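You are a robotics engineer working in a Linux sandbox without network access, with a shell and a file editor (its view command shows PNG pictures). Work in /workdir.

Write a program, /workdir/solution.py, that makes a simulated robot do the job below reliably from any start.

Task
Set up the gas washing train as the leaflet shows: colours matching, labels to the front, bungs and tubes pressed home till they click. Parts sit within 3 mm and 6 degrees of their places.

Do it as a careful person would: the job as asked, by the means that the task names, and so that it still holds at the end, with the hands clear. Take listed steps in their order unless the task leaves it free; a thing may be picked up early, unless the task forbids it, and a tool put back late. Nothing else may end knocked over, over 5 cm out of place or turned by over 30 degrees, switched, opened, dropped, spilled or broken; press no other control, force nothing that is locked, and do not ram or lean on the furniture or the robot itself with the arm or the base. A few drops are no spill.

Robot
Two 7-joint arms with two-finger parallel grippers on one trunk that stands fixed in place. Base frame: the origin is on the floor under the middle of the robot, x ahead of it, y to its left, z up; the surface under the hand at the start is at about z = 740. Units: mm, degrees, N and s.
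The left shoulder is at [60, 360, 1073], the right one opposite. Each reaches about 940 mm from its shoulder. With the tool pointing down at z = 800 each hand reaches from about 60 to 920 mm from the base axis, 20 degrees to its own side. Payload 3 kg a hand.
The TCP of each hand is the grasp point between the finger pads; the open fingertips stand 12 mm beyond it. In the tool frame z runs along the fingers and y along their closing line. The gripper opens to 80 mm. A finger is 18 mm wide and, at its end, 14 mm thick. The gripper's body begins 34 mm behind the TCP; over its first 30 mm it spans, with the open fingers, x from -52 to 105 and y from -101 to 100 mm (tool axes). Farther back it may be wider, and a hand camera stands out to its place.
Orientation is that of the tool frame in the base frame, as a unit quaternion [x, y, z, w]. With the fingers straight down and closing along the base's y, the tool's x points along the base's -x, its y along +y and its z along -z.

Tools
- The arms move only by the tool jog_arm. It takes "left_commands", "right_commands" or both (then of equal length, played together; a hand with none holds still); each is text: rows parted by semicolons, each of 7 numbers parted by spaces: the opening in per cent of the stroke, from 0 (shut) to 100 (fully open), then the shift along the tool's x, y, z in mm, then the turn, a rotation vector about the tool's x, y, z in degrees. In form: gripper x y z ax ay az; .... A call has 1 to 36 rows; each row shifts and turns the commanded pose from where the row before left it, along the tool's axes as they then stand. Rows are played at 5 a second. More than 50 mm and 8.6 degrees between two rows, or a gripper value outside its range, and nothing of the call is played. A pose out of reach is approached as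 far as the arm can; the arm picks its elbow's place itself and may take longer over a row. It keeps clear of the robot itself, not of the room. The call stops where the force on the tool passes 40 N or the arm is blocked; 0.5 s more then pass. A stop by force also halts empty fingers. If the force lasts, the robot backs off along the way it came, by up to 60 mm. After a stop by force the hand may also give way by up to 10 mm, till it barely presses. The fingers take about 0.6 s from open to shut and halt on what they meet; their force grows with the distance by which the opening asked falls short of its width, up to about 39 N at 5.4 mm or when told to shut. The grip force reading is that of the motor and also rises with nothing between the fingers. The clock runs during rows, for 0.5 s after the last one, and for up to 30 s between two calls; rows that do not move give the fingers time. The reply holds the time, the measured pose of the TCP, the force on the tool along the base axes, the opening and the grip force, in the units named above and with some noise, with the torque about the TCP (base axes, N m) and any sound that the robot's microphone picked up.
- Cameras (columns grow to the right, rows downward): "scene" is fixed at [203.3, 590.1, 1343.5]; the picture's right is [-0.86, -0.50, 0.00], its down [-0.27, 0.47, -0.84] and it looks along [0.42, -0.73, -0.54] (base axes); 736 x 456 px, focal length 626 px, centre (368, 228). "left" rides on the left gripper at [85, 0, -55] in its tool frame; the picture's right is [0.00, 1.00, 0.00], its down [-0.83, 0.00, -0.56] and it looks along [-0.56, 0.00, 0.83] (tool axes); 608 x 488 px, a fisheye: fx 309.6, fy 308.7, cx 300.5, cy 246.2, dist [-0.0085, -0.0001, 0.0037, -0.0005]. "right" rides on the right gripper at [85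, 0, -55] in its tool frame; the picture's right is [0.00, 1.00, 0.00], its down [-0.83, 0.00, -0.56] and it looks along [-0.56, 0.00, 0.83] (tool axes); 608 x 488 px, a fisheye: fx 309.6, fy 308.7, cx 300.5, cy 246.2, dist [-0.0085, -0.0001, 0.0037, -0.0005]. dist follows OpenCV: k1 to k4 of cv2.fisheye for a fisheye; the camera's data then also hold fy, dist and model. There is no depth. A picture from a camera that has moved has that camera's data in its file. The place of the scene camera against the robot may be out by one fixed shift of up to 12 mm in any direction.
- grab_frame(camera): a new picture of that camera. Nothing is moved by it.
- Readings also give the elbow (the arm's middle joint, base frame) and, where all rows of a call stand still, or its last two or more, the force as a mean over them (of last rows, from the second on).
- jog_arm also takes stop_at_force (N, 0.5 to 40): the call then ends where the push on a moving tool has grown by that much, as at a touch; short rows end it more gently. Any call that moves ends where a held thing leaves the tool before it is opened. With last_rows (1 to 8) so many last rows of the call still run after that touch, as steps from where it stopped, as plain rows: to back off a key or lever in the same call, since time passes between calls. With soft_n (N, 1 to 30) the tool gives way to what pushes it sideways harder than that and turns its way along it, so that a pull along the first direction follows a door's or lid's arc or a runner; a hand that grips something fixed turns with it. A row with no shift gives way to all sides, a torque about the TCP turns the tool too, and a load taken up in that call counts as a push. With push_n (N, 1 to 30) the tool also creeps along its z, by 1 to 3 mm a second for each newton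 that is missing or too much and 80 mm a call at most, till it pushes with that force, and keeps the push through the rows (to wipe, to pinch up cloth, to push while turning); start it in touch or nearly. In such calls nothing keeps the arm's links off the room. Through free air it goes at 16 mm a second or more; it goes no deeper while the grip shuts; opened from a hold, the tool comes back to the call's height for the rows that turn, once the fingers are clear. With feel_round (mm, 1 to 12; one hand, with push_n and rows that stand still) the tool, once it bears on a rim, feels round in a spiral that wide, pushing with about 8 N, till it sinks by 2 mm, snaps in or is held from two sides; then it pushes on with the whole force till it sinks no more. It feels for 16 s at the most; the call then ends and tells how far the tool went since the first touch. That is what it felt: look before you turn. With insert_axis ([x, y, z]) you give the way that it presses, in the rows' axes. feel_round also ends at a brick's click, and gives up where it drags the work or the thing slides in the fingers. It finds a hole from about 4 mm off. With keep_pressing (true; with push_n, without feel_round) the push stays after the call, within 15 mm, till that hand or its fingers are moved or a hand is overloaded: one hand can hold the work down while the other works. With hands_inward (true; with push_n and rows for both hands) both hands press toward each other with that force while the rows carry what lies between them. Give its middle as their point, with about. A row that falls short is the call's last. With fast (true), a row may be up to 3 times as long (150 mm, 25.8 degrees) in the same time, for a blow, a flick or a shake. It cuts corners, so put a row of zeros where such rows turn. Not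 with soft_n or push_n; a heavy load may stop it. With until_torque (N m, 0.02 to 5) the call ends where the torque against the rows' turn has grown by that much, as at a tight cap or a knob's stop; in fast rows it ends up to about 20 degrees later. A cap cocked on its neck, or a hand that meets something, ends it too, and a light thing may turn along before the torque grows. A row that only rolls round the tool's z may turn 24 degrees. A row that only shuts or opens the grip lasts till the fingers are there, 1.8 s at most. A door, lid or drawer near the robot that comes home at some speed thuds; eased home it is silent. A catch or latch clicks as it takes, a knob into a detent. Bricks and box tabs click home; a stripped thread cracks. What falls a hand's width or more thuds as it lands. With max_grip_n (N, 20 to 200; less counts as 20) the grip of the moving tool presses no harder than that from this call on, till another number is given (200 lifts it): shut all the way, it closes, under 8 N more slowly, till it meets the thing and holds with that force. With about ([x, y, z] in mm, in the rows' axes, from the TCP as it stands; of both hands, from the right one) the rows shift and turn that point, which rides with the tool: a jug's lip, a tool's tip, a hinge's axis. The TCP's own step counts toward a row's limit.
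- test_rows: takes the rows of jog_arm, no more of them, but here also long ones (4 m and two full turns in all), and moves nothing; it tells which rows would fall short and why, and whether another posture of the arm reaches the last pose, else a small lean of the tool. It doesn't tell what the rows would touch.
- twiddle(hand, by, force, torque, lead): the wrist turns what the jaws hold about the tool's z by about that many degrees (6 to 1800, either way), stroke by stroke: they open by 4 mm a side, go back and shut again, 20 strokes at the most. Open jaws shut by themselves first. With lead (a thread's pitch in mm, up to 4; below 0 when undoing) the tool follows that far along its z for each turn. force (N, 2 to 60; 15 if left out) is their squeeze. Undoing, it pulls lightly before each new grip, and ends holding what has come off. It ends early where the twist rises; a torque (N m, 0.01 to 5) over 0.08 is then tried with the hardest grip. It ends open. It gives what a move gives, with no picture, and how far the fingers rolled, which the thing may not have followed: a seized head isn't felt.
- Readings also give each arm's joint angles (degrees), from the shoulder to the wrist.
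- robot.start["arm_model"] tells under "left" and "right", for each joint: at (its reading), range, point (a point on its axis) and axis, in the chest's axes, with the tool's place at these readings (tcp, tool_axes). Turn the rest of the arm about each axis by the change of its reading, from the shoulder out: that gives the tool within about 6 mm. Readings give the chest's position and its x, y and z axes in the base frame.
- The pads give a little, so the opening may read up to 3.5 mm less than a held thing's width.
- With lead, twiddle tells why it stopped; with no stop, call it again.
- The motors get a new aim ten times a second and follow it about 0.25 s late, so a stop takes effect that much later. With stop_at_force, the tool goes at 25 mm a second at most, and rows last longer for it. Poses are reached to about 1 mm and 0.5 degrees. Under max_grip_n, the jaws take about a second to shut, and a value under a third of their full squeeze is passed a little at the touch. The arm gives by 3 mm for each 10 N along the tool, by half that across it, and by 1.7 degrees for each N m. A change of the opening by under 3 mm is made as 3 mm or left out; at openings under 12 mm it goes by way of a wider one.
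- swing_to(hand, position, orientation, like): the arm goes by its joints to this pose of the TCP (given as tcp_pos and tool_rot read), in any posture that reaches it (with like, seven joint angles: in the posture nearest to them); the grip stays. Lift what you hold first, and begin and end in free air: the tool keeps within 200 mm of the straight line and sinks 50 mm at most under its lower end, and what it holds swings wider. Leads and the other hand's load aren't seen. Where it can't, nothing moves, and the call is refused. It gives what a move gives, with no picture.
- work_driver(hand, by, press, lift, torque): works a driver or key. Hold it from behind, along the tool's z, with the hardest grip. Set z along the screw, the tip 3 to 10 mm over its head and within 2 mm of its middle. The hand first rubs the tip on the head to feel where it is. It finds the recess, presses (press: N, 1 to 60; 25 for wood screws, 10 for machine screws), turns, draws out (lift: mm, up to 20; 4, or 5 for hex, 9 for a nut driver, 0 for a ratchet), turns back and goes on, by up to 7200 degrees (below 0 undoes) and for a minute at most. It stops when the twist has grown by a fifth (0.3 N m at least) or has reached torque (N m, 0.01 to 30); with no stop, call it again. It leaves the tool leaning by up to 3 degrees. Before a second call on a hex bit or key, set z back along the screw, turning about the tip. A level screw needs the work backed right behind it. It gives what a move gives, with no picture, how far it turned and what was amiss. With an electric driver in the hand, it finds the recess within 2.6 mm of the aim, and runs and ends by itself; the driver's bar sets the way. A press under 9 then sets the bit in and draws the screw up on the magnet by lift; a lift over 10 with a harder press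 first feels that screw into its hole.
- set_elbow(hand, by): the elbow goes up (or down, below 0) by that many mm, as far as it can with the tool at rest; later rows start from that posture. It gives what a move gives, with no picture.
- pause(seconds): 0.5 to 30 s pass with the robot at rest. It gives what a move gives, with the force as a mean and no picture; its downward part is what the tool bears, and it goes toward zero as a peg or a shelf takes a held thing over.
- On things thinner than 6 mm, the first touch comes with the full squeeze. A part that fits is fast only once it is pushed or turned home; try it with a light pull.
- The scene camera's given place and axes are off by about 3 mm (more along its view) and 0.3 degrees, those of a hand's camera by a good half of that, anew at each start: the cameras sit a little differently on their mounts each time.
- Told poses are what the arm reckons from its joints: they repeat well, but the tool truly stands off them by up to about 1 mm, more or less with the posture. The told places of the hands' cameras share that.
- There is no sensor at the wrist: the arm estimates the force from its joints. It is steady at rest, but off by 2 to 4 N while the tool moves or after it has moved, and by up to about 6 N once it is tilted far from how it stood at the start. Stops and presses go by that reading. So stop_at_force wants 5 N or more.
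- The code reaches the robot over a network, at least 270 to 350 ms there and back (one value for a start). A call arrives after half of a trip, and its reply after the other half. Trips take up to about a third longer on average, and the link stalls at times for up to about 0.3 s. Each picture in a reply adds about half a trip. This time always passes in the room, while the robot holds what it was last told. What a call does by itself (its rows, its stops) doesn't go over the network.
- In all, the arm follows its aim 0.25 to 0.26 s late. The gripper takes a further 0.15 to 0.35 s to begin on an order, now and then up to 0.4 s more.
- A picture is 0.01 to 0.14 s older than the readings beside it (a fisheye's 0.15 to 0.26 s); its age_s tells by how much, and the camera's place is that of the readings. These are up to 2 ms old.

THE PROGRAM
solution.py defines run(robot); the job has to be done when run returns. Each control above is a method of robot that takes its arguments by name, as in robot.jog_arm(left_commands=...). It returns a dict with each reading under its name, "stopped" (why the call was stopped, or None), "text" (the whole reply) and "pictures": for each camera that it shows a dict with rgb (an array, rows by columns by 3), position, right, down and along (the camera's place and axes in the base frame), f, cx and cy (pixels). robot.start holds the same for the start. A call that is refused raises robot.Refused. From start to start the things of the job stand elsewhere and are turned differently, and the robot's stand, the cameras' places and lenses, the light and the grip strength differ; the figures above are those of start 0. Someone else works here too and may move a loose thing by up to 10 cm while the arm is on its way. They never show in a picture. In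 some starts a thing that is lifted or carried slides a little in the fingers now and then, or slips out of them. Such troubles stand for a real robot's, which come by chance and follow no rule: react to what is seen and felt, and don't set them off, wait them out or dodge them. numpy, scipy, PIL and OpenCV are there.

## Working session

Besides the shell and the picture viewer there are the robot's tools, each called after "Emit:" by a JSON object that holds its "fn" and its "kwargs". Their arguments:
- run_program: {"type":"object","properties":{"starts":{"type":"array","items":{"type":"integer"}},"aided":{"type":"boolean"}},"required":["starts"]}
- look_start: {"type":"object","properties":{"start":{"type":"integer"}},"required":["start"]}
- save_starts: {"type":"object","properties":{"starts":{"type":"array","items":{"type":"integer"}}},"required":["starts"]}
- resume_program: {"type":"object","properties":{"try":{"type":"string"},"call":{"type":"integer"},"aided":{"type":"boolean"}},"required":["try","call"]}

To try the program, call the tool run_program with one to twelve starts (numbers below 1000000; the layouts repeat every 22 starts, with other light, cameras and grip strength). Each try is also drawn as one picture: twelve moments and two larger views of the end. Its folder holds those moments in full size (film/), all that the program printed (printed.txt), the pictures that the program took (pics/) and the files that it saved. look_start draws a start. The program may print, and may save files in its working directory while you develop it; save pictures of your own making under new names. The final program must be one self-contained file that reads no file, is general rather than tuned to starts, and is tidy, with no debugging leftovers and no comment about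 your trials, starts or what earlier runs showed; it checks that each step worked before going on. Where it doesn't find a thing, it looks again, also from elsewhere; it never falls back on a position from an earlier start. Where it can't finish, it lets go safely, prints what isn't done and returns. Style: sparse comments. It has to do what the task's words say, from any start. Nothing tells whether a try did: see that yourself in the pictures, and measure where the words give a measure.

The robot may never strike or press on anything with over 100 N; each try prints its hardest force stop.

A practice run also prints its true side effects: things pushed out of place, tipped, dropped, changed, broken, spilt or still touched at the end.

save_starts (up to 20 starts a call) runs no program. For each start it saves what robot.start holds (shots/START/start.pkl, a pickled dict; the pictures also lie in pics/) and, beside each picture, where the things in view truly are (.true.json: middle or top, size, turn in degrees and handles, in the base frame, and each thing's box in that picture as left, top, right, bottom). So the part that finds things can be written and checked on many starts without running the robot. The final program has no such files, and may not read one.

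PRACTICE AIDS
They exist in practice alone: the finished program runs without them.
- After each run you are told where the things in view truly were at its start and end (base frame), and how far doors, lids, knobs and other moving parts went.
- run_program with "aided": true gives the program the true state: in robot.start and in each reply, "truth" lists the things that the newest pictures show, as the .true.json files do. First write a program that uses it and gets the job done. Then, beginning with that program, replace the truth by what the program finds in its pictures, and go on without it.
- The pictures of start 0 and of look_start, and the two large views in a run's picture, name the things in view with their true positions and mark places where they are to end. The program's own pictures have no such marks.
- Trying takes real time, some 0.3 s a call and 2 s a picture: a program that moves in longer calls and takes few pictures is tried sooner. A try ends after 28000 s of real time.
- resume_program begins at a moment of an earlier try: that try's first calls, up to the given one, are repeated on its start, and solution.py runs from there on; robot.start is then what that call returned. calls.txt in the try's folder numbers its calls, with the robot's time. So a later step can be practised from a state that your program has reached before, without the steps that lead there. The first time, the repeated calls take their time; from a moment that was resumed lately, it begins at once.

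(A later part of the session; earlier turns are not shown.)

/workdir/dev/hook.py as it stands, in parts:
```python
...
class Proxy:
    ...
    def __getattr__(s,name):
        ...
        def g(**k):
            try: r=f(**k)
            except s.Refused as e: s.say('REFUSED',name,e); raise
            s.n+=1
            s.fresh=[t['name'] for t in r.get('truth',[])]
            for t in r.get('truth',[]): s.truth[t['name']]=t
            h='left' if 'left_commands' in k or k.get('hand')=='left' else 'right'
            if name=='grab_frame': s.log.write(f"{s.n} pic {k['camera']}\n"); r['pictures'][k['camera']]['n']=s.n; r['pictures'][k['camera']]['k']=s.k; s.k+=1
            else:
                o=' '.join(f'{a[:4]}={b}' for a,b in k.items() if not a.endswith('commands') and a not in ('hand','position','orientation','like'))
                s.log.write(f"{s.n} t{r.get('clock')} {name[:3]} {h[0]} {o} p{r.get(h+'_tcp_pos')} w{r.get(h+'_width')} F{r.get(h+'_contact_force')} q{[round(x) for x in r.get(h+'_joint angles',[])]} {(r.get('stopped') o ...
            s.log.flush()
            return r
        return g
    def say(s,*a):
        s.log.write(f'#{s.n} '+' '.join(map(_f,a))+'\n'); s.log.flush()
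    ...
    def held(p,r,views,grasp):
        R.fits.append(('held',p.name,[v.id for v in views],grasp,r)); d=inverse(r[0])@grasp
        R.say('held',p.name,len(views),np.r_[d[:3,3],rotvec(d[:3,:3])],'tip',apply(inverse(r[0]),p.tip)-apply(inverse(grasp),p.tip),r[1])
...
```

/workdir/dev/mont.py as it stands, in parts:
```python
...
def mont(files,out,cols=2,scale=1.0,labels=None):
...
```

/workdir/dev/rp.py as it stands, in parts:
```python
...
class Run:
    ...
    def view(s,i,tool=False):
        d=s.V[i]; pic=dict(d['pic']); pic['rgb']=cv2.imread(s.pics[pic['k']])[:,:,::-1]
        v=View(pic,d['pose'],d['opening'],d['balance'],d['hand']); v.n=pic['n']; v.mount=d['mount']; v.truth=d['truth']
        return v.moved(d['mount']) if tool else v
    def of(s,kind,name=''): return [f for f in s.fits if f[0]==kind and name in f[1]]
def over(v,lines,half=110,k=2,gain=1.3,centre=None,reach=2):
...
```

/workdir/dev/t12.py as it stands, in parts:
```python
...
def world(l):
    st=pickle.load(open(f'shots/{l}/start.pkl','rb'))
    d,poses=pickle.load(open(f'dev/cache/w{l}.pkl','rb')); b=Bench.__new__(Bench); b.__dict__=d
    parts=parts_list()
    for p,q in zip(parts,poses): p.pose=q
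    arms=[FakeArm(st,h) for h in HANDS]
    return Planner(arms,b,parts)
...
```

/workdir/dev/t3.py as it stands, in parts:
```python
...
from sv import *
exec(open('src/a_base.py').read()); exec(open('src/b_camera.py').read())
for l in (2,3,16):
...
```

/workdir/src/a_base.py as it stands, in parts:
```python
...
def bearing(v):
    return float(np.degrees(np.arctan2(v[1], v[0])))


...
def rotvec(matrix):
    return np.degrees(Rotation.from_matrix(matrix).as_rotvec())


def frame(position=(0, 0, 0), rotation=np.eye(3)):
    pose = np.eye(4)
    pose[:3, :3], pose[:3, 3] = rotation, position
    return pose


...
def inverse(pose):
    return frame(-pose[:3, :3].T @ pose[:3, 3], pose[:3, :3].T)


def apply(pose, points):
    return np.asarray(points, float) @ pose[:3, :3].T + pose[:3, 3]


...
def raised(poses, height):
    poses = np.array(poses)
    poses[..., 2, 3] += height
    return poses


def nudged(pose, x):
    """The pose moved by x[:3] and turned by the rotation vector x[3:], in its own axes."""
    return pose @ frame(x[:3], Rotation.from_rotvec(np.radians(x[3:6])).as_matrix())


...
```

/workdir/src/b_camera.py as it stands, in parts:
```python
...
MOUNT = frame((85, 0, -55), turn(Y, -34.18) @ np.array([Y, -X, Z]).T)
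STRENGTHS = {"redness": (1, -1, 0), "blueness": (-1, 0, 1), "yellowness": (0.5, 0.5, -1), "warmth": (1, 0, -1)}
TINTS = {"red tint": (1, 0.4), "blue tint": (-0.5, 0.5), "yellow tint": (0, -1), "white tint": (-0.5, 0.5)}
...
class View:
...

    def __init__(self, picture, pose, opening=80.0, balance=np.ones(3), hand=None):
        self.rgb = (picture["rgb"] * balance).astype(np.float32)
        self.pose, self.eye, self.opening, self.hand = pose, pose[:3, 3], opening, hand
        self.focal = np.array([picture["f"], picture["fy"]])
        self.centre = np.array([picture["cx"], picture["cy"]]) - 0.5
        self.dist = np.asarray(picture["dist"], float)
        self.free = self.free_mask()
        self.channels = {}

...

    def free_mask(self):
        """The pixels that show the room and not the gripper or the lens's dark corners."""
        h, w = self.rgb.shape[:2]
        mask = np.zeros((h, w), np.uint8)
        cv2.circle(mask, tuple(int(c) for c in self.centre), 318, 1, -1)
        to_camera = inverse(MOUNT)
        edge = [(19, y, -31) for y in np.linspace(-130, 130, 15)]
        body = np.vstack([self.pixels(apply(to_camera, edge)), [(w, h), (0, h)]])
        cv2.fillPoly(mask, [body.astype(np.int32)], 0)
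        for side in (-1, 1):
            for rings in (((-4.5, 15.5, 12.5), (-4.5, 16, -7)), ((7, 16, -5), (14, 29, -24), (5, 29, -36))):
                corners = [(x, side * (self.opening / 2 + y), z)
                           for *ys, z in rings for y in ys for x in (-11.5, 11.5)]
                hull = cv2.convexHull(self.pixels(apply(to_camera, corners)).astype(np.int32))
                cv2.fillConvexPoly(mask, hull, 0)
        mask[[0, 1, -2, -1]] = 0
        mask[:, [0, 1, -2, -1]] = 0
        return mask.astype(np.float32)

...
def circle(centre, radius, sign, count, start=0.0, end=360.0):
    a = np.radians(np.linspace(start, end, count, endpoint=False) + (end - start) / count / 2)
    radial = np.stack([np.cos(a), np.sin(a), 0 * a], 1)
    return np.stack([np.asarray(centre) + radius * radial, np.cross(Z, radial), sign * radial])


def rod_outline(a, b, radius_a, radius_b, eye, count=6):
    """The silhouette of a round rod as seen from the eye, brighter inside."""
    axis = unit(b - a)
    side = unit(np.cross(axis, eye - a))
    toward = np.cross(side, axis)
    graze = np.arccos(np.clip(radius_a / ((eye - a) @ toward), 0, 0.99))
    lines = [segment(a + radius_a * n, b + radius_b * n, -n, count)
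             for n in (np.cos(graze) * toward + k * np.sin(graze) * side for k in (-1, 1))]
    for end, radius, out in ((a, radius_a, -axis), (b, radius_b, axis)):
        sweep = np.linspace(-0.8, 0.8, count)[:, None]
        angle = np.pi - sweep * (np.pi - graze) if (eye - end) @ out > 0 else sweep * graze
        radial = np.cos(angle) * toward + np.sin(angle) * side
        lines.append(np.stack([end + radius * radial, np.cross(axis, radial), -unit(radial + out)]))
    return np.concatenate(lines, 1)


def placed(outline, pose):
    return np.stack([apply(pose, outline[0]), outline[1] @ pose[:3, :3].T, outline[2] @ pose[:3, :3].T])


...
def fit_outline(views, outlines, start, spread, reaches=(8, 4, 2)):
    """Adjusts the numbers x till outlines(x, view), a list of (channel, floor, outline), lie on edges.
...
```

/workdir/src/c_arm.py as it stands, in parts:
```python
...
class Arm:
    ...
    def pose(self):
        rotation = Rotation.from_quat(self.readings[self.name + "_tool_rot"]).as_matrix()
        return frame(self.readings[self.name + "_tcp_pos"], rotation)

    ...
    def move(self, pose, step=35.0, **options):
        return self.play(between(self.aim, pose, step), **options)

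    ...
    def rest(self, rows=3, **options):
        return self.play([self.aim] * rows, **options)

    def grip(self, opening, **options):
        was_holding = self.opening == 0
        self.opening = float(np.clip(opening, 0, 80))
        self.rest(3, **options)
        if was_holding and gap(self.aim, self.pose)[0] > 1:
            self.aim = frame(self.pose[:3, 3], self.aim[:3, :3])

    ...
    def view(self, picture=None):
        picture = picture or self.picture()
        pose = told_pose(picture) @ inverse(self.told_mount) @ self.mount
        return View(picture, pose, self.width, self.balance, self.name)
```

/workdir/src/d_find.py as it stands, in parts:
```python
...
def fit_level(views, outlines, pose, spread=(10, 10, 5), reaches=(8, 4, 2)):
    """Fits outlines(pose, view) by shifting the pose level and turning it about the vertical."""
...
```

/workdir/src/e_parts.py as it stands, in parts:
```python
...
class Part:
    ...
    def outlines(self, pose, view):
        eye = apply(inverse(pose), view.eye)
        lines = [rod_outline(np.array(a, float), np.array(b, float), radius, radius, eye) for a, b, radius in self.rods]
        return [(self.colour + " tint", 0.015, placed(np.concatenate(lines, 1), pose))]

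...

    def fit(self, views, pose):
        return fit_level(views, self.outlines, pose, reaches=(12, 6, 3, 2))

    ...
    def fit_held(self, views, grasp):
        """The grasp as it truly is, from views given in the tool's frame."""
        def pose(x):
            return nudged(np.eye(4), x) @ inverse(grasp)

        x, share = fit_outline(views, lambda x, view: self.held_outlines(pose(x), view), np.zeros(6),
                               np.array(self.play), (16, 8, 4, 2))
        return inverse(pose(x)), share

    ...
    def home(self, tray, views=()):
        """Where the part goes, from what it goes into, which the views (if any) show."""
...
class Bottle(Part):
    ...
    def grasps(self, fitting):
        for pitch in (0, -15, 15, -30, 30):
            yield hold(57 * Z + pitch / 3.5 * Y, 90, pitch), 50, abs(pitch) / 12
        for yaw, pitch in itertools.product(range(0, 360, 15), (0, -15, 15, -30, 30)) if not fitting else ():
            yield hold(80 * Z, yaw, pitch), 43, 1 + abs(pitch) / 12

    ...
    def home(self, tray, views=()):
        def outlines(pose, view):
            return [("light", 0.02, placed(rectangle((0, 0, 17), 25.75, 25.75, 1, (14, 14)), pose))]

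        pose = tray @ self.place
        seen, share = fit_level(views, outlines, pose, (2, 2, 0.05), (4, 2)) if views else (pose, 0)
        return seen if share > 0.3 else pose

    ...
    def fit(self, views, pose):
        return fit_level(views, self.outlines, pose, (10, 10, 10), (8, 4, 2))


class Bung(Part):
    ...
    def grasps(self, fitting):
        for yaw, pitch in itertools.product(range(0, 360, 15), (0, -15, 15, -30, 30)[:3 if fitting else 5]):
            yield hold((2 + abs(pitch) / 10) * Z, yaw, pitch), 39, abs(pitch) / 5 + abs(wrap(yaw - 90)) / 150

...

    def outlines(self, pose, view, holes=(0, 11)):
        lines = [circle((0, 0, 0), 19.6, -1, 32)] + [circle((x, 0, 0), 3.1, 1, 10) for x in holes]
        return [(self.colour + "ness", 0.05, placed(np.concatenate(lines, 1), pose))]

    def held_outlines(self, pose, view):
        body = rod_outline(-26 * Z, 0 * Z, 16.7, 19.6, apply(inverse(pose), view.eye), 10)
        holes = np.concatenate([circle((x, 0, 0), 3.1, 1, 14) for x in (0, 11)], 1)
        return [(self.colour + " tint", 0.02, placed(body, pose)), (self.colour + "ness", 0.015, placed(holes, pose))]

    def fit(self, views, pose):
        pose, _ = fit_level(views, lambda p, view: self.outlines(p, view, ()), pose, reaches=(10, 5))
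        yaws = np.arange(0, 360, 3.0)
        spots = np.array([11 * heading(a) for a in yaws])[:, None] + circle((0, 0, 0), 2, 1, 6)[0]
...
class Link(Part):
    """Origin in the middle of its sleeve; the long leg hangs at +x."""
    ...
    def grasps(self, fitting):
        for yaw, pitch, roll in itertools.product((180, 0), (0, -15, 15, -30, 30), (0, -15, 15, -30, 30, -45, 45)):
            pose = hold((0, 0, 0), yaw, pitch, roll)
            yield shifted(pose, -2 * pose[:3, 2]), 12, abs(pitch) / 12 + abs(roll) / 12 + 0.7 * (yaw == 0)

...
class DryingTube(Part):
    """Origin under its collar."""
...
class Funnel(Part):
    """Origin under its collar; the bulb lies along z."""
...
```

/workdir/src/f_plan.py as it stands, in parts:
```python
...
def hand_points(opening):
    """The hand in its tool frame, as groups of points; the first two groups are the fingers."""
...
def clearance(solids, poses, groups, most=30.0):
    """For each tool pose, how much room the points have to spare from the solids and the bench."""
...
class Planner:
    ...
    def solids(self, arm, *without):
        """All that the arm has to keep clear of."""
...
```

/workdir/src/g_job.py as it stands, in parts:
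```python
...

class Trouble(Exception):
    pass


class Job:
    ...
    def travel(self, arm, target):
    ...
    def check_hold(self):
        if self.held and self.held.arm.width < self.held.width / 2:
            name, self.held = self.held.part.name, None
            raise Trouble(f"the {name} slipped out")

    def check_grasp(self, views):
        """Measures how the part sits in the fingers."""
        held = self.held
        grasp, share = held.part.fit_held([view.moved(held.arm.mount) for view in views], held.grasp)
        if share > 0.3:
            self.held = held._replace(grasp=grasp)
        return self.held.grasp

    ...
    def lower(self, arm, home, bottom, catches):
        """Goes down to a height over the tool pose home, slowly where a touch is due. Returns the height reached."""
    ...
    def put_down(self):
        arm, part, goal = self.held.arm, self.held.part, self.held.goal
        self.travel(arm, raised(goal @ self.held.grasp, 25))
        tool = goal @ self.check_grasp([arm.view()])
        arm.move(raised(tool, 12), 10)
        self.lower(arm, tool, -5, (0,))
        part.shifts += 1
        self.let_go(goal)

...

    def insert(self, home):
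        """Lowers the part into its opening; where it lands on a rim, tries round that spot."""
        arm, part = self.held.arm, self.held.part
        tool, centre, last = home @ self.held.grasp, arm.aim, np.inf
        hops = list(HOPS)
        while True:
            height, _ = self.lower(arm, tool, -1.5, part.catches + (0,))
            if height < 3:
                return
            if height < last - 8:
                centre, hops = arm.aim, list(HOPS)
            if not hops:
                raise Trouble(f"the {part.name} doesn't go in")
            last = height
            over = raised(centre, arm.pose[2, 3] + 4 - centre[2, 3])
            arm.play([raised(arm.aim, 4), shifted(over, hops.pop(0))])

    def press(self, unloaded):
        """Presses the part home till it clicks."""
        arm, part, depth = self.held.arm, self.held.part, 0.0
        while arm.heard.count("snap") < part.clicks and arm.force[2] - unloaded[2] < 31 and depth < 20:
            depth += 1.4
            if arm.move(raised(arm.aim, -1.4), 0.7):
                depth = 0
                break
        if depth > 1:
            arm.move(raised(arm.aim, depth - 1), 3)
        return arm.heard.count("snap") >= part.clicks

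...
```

View /workdir/view/m.png

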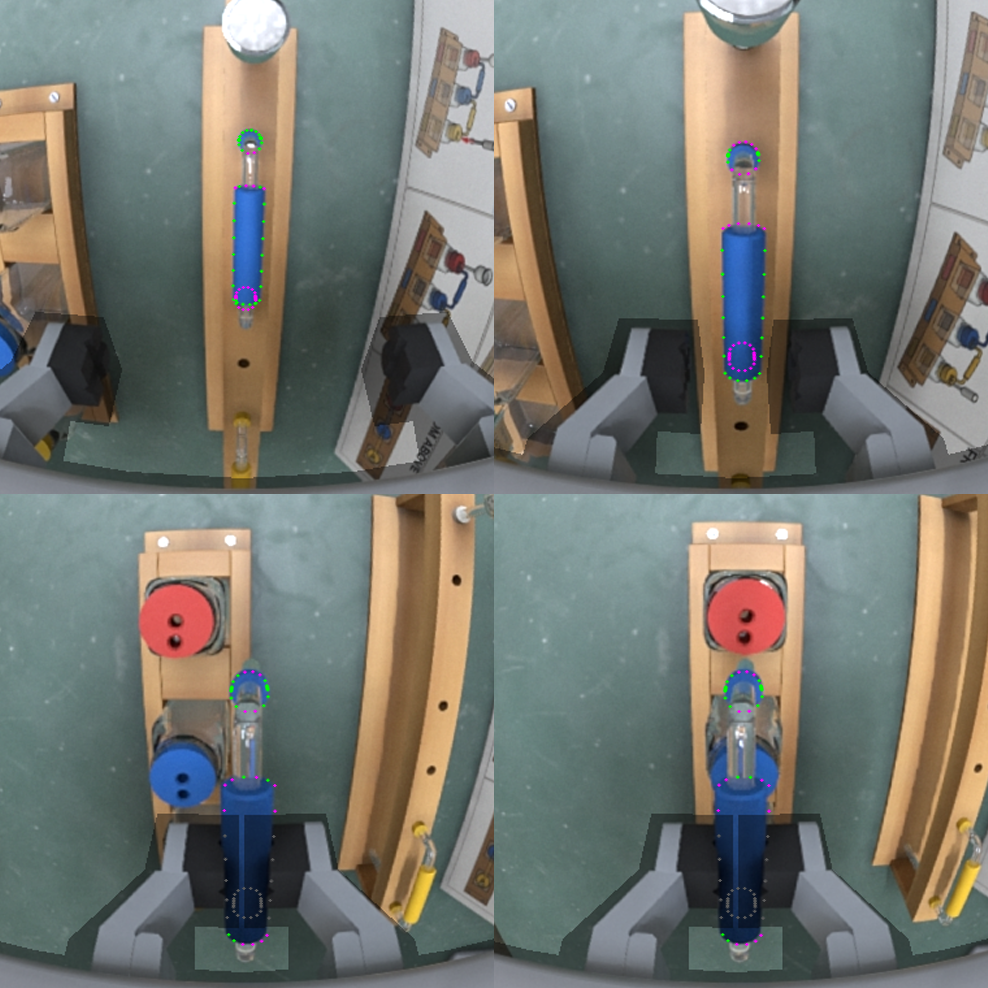

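```bash
cd /workdir && export OMP_NUM_THREADS=1 OPENBLAS_NUM_THREADS=1 && python3 - <<'E'
import sys; sys.path.insert(0,'/workdir/dev')
from rp import *
R=Run('016'); last=None
for d in R.V:
    t=d['truth'].get('tubing rack')
    if t and (t['centre'],t['yaw'])!=last: last=(t['centre'],t['yaw']); print(d['pic']['n'],last)
def hole(x,eye,ri,dep,ro,n=14):
    c=circle((x,0,0),ri,1,n); toward=(eye-(x,0,0))/eye[2]*(1,1,0)*dep
    r=c[0]-(x,0,0)+toward; L=np.linalg.norm(r,axis=1,keepdims=True); c[0]=(x,0,0)+r*np.minimum(ro/L,1); return c
for f in R.of('refit','bung')[1::2]:
    vs=[R.view(i) for i in f[2]]; p=R.parts[f[1]]; P0=f[4][0]
    def ol(x,v):
        P=nudged(P0,np.r_[x[0],x[1],x[2],0,0,x[3]]); eye=apply(inverse(P),v.eye)
        body=rod_outline((-26-x[2])*Z,0*Z,x[4],x[5],eye,10)
        return [(p.colour+' tint',0.02,placed(body,P)),(p.colour+'ness',0.03,placed(np.concatenate([hole(k,eye,x[6],x[7],x[8]) for k in (0,x[9])],1),P))]
    x,sh=fit_outline(vs,ol,[0,0,0,5,15.5,19.6,3.2,1.2,4.3,11],np.array([5,5,2,9,3,2,1,1,1,1.]),(8,4,2,2))
    print(f[1],x.round(2),round(sh,2),bearing(P0[:,0])+x[3],vs[-1].truth[f[1]]['yaw'])
from t12 import *
P=world(21)
for p in P.parts[:6]: p.pose=p.home(P.bench.tray); p.done=True
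p=P.parts[6]; g=next(p.grasps(True))[0]; print((p.pose@g).round(1)[:3])
for sh in P.solids(P.arms[0],p):
    c=[clearance([sh],[p.pose@g],[gr])[0] for gr in hand_points(20)]
    if min(c)<8: print(sh[0][:3,3].round(),sh[1],np.round(c))
E
```

```text
38 ([794.0, 77.0, 783.0], -90.0)
364 ([796.0, 77.0, 783.0], -91.0)
red bung [ 0.09  0.32 -0.98  5.04 16.6  20.09  3.09  0.37  4.3  11.  ] 0.9 -79.09316939237085 -79.0
blue bung [ 0.07 -0.6   0.34  5.46 16.01 19.59  2.92  0.85  4.3  10.95] 0.99 24.707338196270097 25.0
yellow bung [-0.1   0.16 -0.62  5.37 16.26 20.32  3.14  1.13  3.73 11.  ] 0.84 173.1735662503084 173.0
[[  0.   -1.    0.  795.1]
 [ -1.   -0.    0.  140.4]
 [  0.    0.   -1.  858. ]]
```

```bash
cd /workdir && awk '$1>=153 && $1<=169 && $1 !~ /#/ && $2!="pic"' runs/016_start21/log.txt | cut -c1-125 | sed -e 's/ q\[[^]]*\]//' -e 's/(right.*//' -e 's/ w49..//'; grep -E '^#11[1-5]' runs/016_start21/log.txt | cut -c1-150
```

```text
153 t303.0 jog r  p[635.6, -30.2, 835.5] F[0.0, -1.4, 0.5]  
155 t304.8 jog r  p[635.4, -29.9, 827.2] F[1.3, 0.1, -1.5]  
156 t307.3 jog r stop=7 p[635.4, -29.7, 817.7] F[0.6, -1.3, -0.9] stopped in row 8 
157 t308.6 jog r  p[636.1, -29.1, 821.5] F[-0.4, 0.0, -0.3]  
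158 t310.4 jog r stop=7 p[635.9, -29.6, 819.0] F[-0.8, -1.4, -1.3] stopped in row 5 (righ
159 t311.7 jog r  p[637.1, -28.7, 824.1] F[-0.5, -1.4, -1.1]  
160 t313.9 jog r stop=7 p[636.4, -28.9, 820.6] F[0.1, -1.0, 0.1] stopped in row 7 
161 t315.1 jog r  p[635.2, -28.1, 824.2] F[1.6, -0.7, -1.9]  
162 t317.5 jog r stop=7 p[634.9, -29.3, 819.6] F[0.7, -2.2, -0.9] stopped in row 7 
163 t318.8 jog r  p[635.1, -28.2, 824.1] F[0.4, -1.4, -2.0]  
164 t320.9 jog r stop=7 p[634.9, -29.5, 819.7] F[-1.1, -1.4, 0.2] stopped in row 6 
165 t322.2 jog r  p[634.0, -29.9, 823.9] F[0.5, -1.5, -1.7]  
166 t324.6 jog r stop=7 p[634.7, -30.0, 817.3] F[-0.1, -1.5, 0.4] stopped in row 7 
167 t325.9 jog r  p[635.2, -30.7, 821.0] F[0.4, -0.8, -0.9]  
168 t329.0 jog r stop=7 p[635.5, -30.4, 803.8] F[-0.6, -1.2, 2.8]  
169 t330.9 jog r  p[635.7, -30.7, 802.7] w60.8 F[-0.3, -1.8, 0.0]  
#111 === MOVE yellow bottle left fit 3.24 tool [576.2 378.5 797.0 y87.7 l180.0] to [634.9 -30.0 803.0 y-179.8 l180.0] cpu29
#115 refit yellow bottle 2 [576.5 378.9 740.0 y168.8 l0.0] 0.79 0.93 T[577, 379, 782] y169 l0
#115 === MOVE yellow bottle left aside 4.24 tool [576.5 378.9 820.0 y-101.2 l180.0] to [470.0 -110.0 820.0 y-60.0 l180.0] cpu32
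```

```bash
cd /workdir && python3 - <<'E'
p='src/b_camera.py'; s=open(p).read()
s=s.replace('''"warmth": (1, 0, -1)}''','''"warmth": (1, 0, -1),
             "red fill": (0, -1, 0), "blue fill": (-1, 0, 0), "yellow fill": (0, 0, -1), "white fill": (0, 0, 1)}''')
s=s.replace("balance=np.ones(3), hand=None):","balance=np.ones(3), hand=None, mount=MOUNT):")
s=s.replace("self.free = self.free_mask()","self.free = self.free_mask(inverse(mount))").replace("def free_mask(self):","def free_mask(self, to_camera):").replace("        to_camera = inverse(MOUNT)\n","")
s=s.replace("(((-4.5, 15.5, 12.5), (-4.5, 16, -7)), ((7, 16, -5)","(((-1, 15.5, 12.5), (-1, 16, -7)), ((7, 16, -5)").replace("for x in (-11.5, 11.5)]","for x in (-10.5, 10.5)]")
s=s.replace('''def rod_outline(''','''def bore(centre, eye, count=14):
    """The dark part of a chamfered hole in a level face as seen from the eye, darker inside."""
    outline = circle((0, 0, 0), 3.05, 1, count)
    points = outline[0] + 0.8 * (eye - centre) / (eye - centre)[2] * (1, 1, 0)
    outline[0] = centre + points * np.minimum(4.2 / np.linalg.norm(points, axis=1, keepdims=True), 1)
    return outline


def rod_outline(''')
open(p,'w').write(s)
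p='src/c_arm.py'; s=open(p).read()
s=s.replace("self.balance, self.name)","self.balance, self.name, self.mount)")
open(p,'w').write(s)
p='dev/rp.py'; s=open(p).read()
s=s.replace("d['balance'],d['hand'])","d['balance'],d['hand'],d['mount'])")
open(p,'w').write(s)
p='src/e_parts.py'; s=open(p).read()
a=s.index('    def outlines(self, pose, view, holes'); b=s.index('    def fit(self, views, pose):\n        pose, _ = fit_level(views, lambda p, view: self.outlines(p, view, ())')
s=s[:a]+'''    def outlines(self, pose, view, holes=(0, 11)):
        eye = apply(inverse(pose), view.eye)
        lines = [circle((0, 0, 0), 19.6, -1, 32)] + [bore(x * X, eye) for x in holes]
        return [(self.colour + "ness", 0.03, placed(np.concatenate(lines, 1), pose))]

    def held_outlines(self, pose, view):
        eye = apply(inverse(pose), view.eye)
        holes = np.concatenate([bore(x * X, eye) for x in (0, 11)], 1)
        return [(self.colour + " fill", 0.03, placed(rod_outline(-26 * Z, 0 * Z, 15.6, 19.6, eye, 10), pose)),
                ("light", 0.03, placed(holes, pose))]

'''+s[b:]
s=s.replace("np.array(self.play), (16, 8, 4, 2))","np.array(self.play) / 3, (16, 8, 4, 2))")
s=s.replace('''(0, -15, 15, -30, 30), (0, -15, 15, -30, 30, -45, 45)):''','''(0, -15, 15, -30, 30), (-20, 20, -30, 30, -40, 40)):''')
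s=s.replace("abs(pitch) / 12 + abs(roll) / 12 + 0.7 * (yaw == 0)","abs(pitch) / 12 + (abs(roll) - 20) / 12 + 0.7 * (yaw == 0)")
open(p,'w').write(s)
p='src/g_job.py'; s=open(p).read()
s=s.replace('''        tool = goal @ self.check_grasp([arm.view()])
        arm.move(raised(tool, 12), 10)
        self.lower(arm, tool, -5, (0,))
''','''        self.lower(arm, goal @ self.held.grasp, -8, (0,))
''')
a=s.index('    def insert('); b=s.index('    def press(')
s=s[:a]+'''    def insert(self, home):
        """Lowers the part into its opening; where it lands on a rim, feels round for the way in."""
        arm, part = self.held.arm, self.held.part
        tool = home @ self.held.grasp
        for _ in range(4):
            height, _ = self.lower(arm, tool, -1.5, part.catches + (0,))
            if height < 3:
                return
            arm.rest(5, push_n=10, feel_round=4, insert_axis=(-arm.aim[2, :3]).tolist())
            self.check_hold()
            if arm.pose[2, 3] - tool[2, 3] < 3:
                return
        raise Trouble(f"the {part.name} doesn't go in")

'''+s[b:]
a=s.index('HOPS = '); b=s.index('\n\nclass Trouble')
s=s[:a]+s[b:]
open(p,'w').write(s)
p='dev/hook.py'; s=open(p).read()
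s=s.replace("            s.log.flush()\n            return r","            if 'feel_round' in k: s.say('feel',[l for l in r['text'].split('\\n') if 'feel' in l or 'felt' in l or 'touch' in l][:2])\n            s.log.flush()\n            return r")
s=s.replace("('hand','position','orientation','like')","('hand','position','orientation','like','insert_axis')")
open(p,'w').write(s)
E
cat > dev/x1.py <<'E'
Link.play=(0.3,0.5,0.3,4,0.1,0.3); Funnel.play=(0.3,0.5,0.3,0.3,0.1,0.3); DryingTube.play=(0.3,0.5,0.3,0.3,0.1,0.3)
def _rec(self,arm):
    if self.held:
        p=self.held.part; arm.move(raised(arm.aim,100),10); self.travel(arm,frame((450,-200,900),arm.aim[:3,:3])); self.held=None; arm.grip(80); p.done=True; return
    _rec0(self,arm)
_rec0=Job.recover; Job.recover=_rec
E
export OMP_NUM_THREADS=1 OPENBLAS_NUM_THREADS=1; python3 - <<'E'
import sys; sys.path.insert(0,'/workdir/dev')
from rp import *
R=Run('016')
for f in R.of('held','bung')[0::2]:
    p=R.parts[f[1]]; vs=[R.view(i,True) for i in f[2]]
    g,sh=p.fit_held(vs,f[3]); d=inverse(g)@f[3]; print(f[1],np.r_[d[:3,3],rotvec(d[:3,:3])].round(1),round(sh,2))
    def ol(x,v):
        P=nudged(np.eye(4),x[:6])@inverse(f[3]); eye=apply(inverse(P),v.eye)
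        return [(p.colour+' fill',0.03,placed(rod_outline(-26*Z,0*Z,x[6],x[7],eye,10),P)),p.held_outlines(P,v)[1]]
    x,sh=fit_outline(vs,ol,[0,0,0,0,0,0,15.6,19.6],np.array([2,2,.05,.05,.05,9,3,3]),(8,4,2,2)); print('   ',x.round(2),round(sh,2))
E
```

```text
red bung [-3.2 -0.1  1.5  0.8  1.3 -5.4] 0.61
    [-8.700e-01 -2.600e-01  1.000e-02  4.000e-02  0.000e+00 -8.170e+00
  1.525e+01  1.947e+01] 0.51
blue bung [-1.5 -0.8  1.3 -0.4  0.6 -4.7] 0.62
    [ 9.400e-01 -6.600e-01 -1.000e-02 -1.000e-02  0.000e+00 -6.890e+00
  1.515e+01  1.928e+01] 0.53
yellow bung [-2.3  0.8  1.   0.   2.  -2. ] 0.67
    [-4.400e-01  9.900e-01 -1.000e-02 -1.000e-02  1.000e-02 -5.040e+00
  1.584e+01  1.849e+01] 0.64
```

```bash
cd /workdir && export OMP_NUM_THREADS=1 OPENBLAS_NUM_THREADS=1; python3 - <<'E'
import sys; sys.path.insert(0,'/workdir/dev')
from rp import *
np.set_printoptions(suppress=True)
R=Run('016'); ims=[]
for f,h in zip(R.of('refit','bung')[1::2],R.of('held','bung')[0::2]):
    vs=[R.view(i) for i in f[2]]; p=R.parts[f[1]]; P0,sh=p.fit(vs,f[4][0]); print(f[1],P0[:3,3].round(1),round(bearing(P0[:,0]),1),round(sh,2))
    def ol(x,v):
        eye=apply(inverse(P0),v.eye)
        return [(p.colour+' fill',0.03,placed(rod_outline(-x[0]*Z,0*Z,x[1],x[2],eye,10),P0))]
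    x,sh=fit_outline(vs,ol,[26,15.6,19.6],np.array([3,3,3.]),(8,4,2,2)); print('   ',x.round(2),round(sh,2))
    if 'blue' not in f[1]: ims.append(over(vs[-1],ol(x,vs[-1]),half=80,k=3.3))
    g=inverse(P0)@f[4][0]@h[3]; v=R.view(h[2][0],True)
    if 'blue' not in f[1]: ims.append(over(v,p.held_outlines(inverse(g),v),half=80,k=3.3,gain=1.8))
mont(ims,'view/m.png',cols=2)
E
```

```text
red bung [706.7 280.  766. ] -80.2 0.86
    [25.55 16.52 19.51] 0.72
blue bung [ 787.7 -226.2  766. ] 23.2 0.98
    [25.71 16.8  19.66] 0.88
yellow bung [ 620.7 -138.2  766. ] 171.6 0.88
    [25.24 16.67 18.31] 0.78
```

View /workdir/view/m.png

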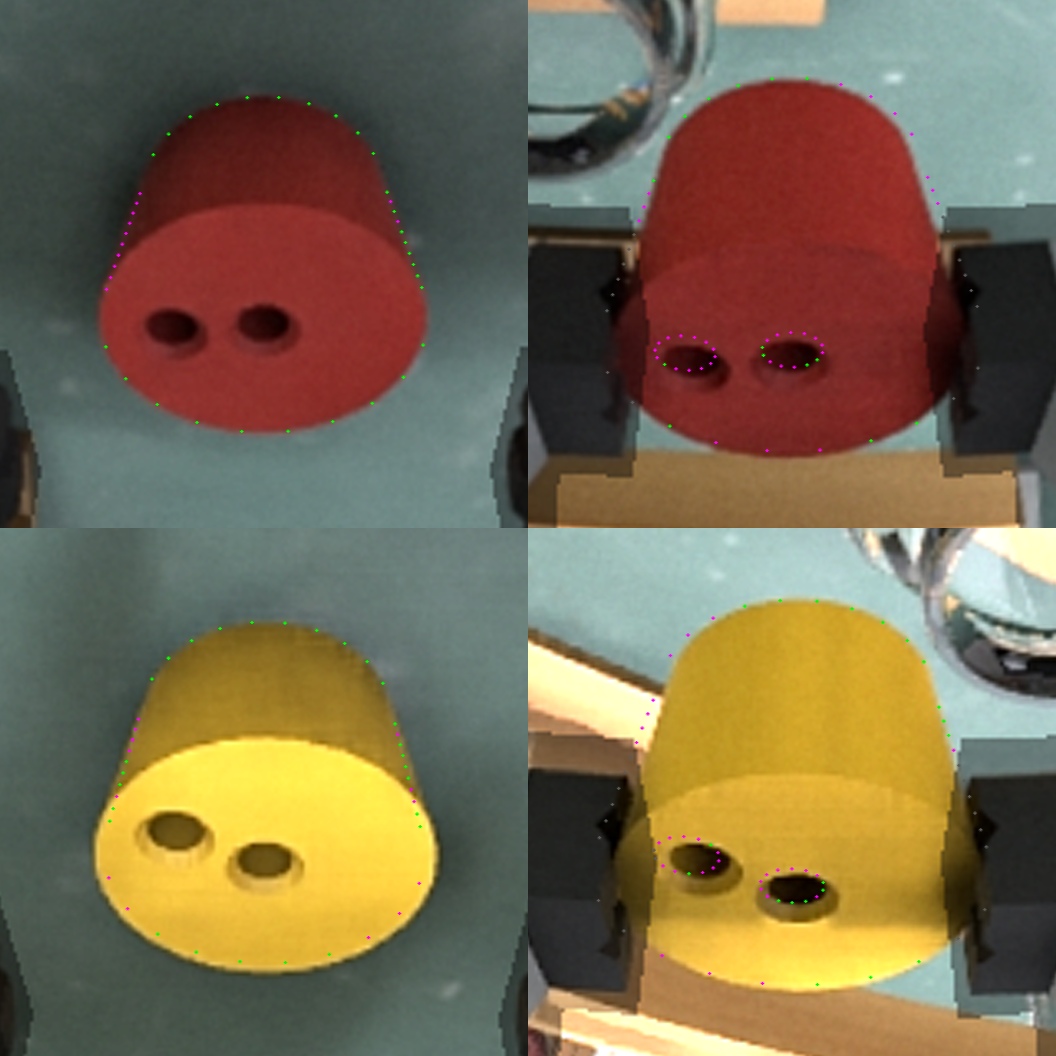

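```bash
cd /workdir && export OMP_NUM_THREADS=1 OPENBLAS_NUM_THREADS=1; python3 - <<'E'
import sys; sys.path.insert(0,'/workdir/dev')
from rp import *
np.set_printoptions(suppress=True)
R=Run('016'); ims=[]
for f,h in zip(R.of('refit','bung')[1::2],R.of('held','bung')[0::2]):
    vs=[R.view(i) for i in f[2]]; p=R.parts[f[1]]; P0,sh=p.fit(vs,f[4][0])
    g=inverse(P0)@f[4][0]@h[3]; vs=[R.view(i,True) for i in h[2]]
    for ch,fl in ((' fill',0.03),(' tint',0.02)):
      def ol(x,v):
        P=nudged(np.eye(4),x[:6])@inverse(g); eye=apply(inverse(P),v.eye); S=np.diag([1+x[6]/100,1+x[7]/100,1,1])
        return [(p.colour+ch,fl,placed(rod_outline(-26*Z,0*Z,16.7,19.6,eye,10),S@P)),('light',0.03,placed(np.concatenate([bore(k*X,eye) for k in (0,11)],1),S@P))]
      x,sh=fit_outline(vs,ol,[0,0,0,0,0,0,0,-5],np.array([1,1,.3,.1,.3,9,5,5]),(8,4,2,2)); print(f[1],ch,x.round(1),round(sh,2),vs[0].opening)
E
```

```text
red bung  fill [-0.8 -0.3 -0.   0.4 -1.4 -1.2 -1.1 -7.8] 0.94 34.3
red bung  tint [-0.9 -0.4 -0.   0.  -1.  -1.5 -3.1 -8.9] 0.99 34.3
blue bung  fill [ 0.4 -1.1  0.2 -0.9 -1.   0.2 -1.5 -8.4] 0.92 34.2
blue bung  tint [ 0.6 -1.1  0.2 -1.2 -1.2 -0.6 -3.6 -9.4] 0.95 34.2
yellow bung  fill [-0.4  0.4  0.  -0.1 -0.1 -1.4 -3.9 -8.6] 0.89 34.2
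yellow bung  tint [-0.2  0.5 -0.  -0.1 -2.1 -2.9 -3.8 -9.3] 0.91 34.2
```

```bash
cd /workdir && ls && cat build && wc -l src/* dev/*.py
```

```text
__pycache__
build
dev
pics
runs
shots
solution.py
src
start0
view
#!/bin/bash
cd /workdir
cat src/*.py > solution.py
for f in "$@"; do cat $f >> solution.py; done
python3 -m py_compile solution.py && wc -l solution.py
   100 src/a_base.py
   254 src/b_camera.py
   209 src/c_arm.py
   133 src/d_find.py
   331 src/e_parts.py
   242 src/f_plan.py
   254 src/g_job.py
    47 dev/cam.py
    11 dev/e1.py
    29 dev/e2.py
    18 dev/e3.py
    28 dev/e4.py
    37 dev/e5.py
    19 dev/e6.py
    27 dev/e7.py
    74 dev/hook.py
    57 dev/lib0.py
    13 dev/mont.py
    12 dev/ov.py
    39 dev/padmean.py
    18 dev/rp.py
    38 dev/sv.py
    33 dev/t1.py
    30 dev/t10.py
    19 dev/t11.py
    39 dev/t12.py
    17 dev/t13.py
    28 dev/t14.py
    23 dev/t15.py
    19 dev/t2.py
    16 dev/t3.py
    31 dev/t4.py
    18 dev/t5.py
    20 dev/t6.py
     7 dev/t7.py
    10 dev/t8.py
    28 dev/t9.py
    62 dev/vis0.py
     6 dev/x1.py
  2396 total
```

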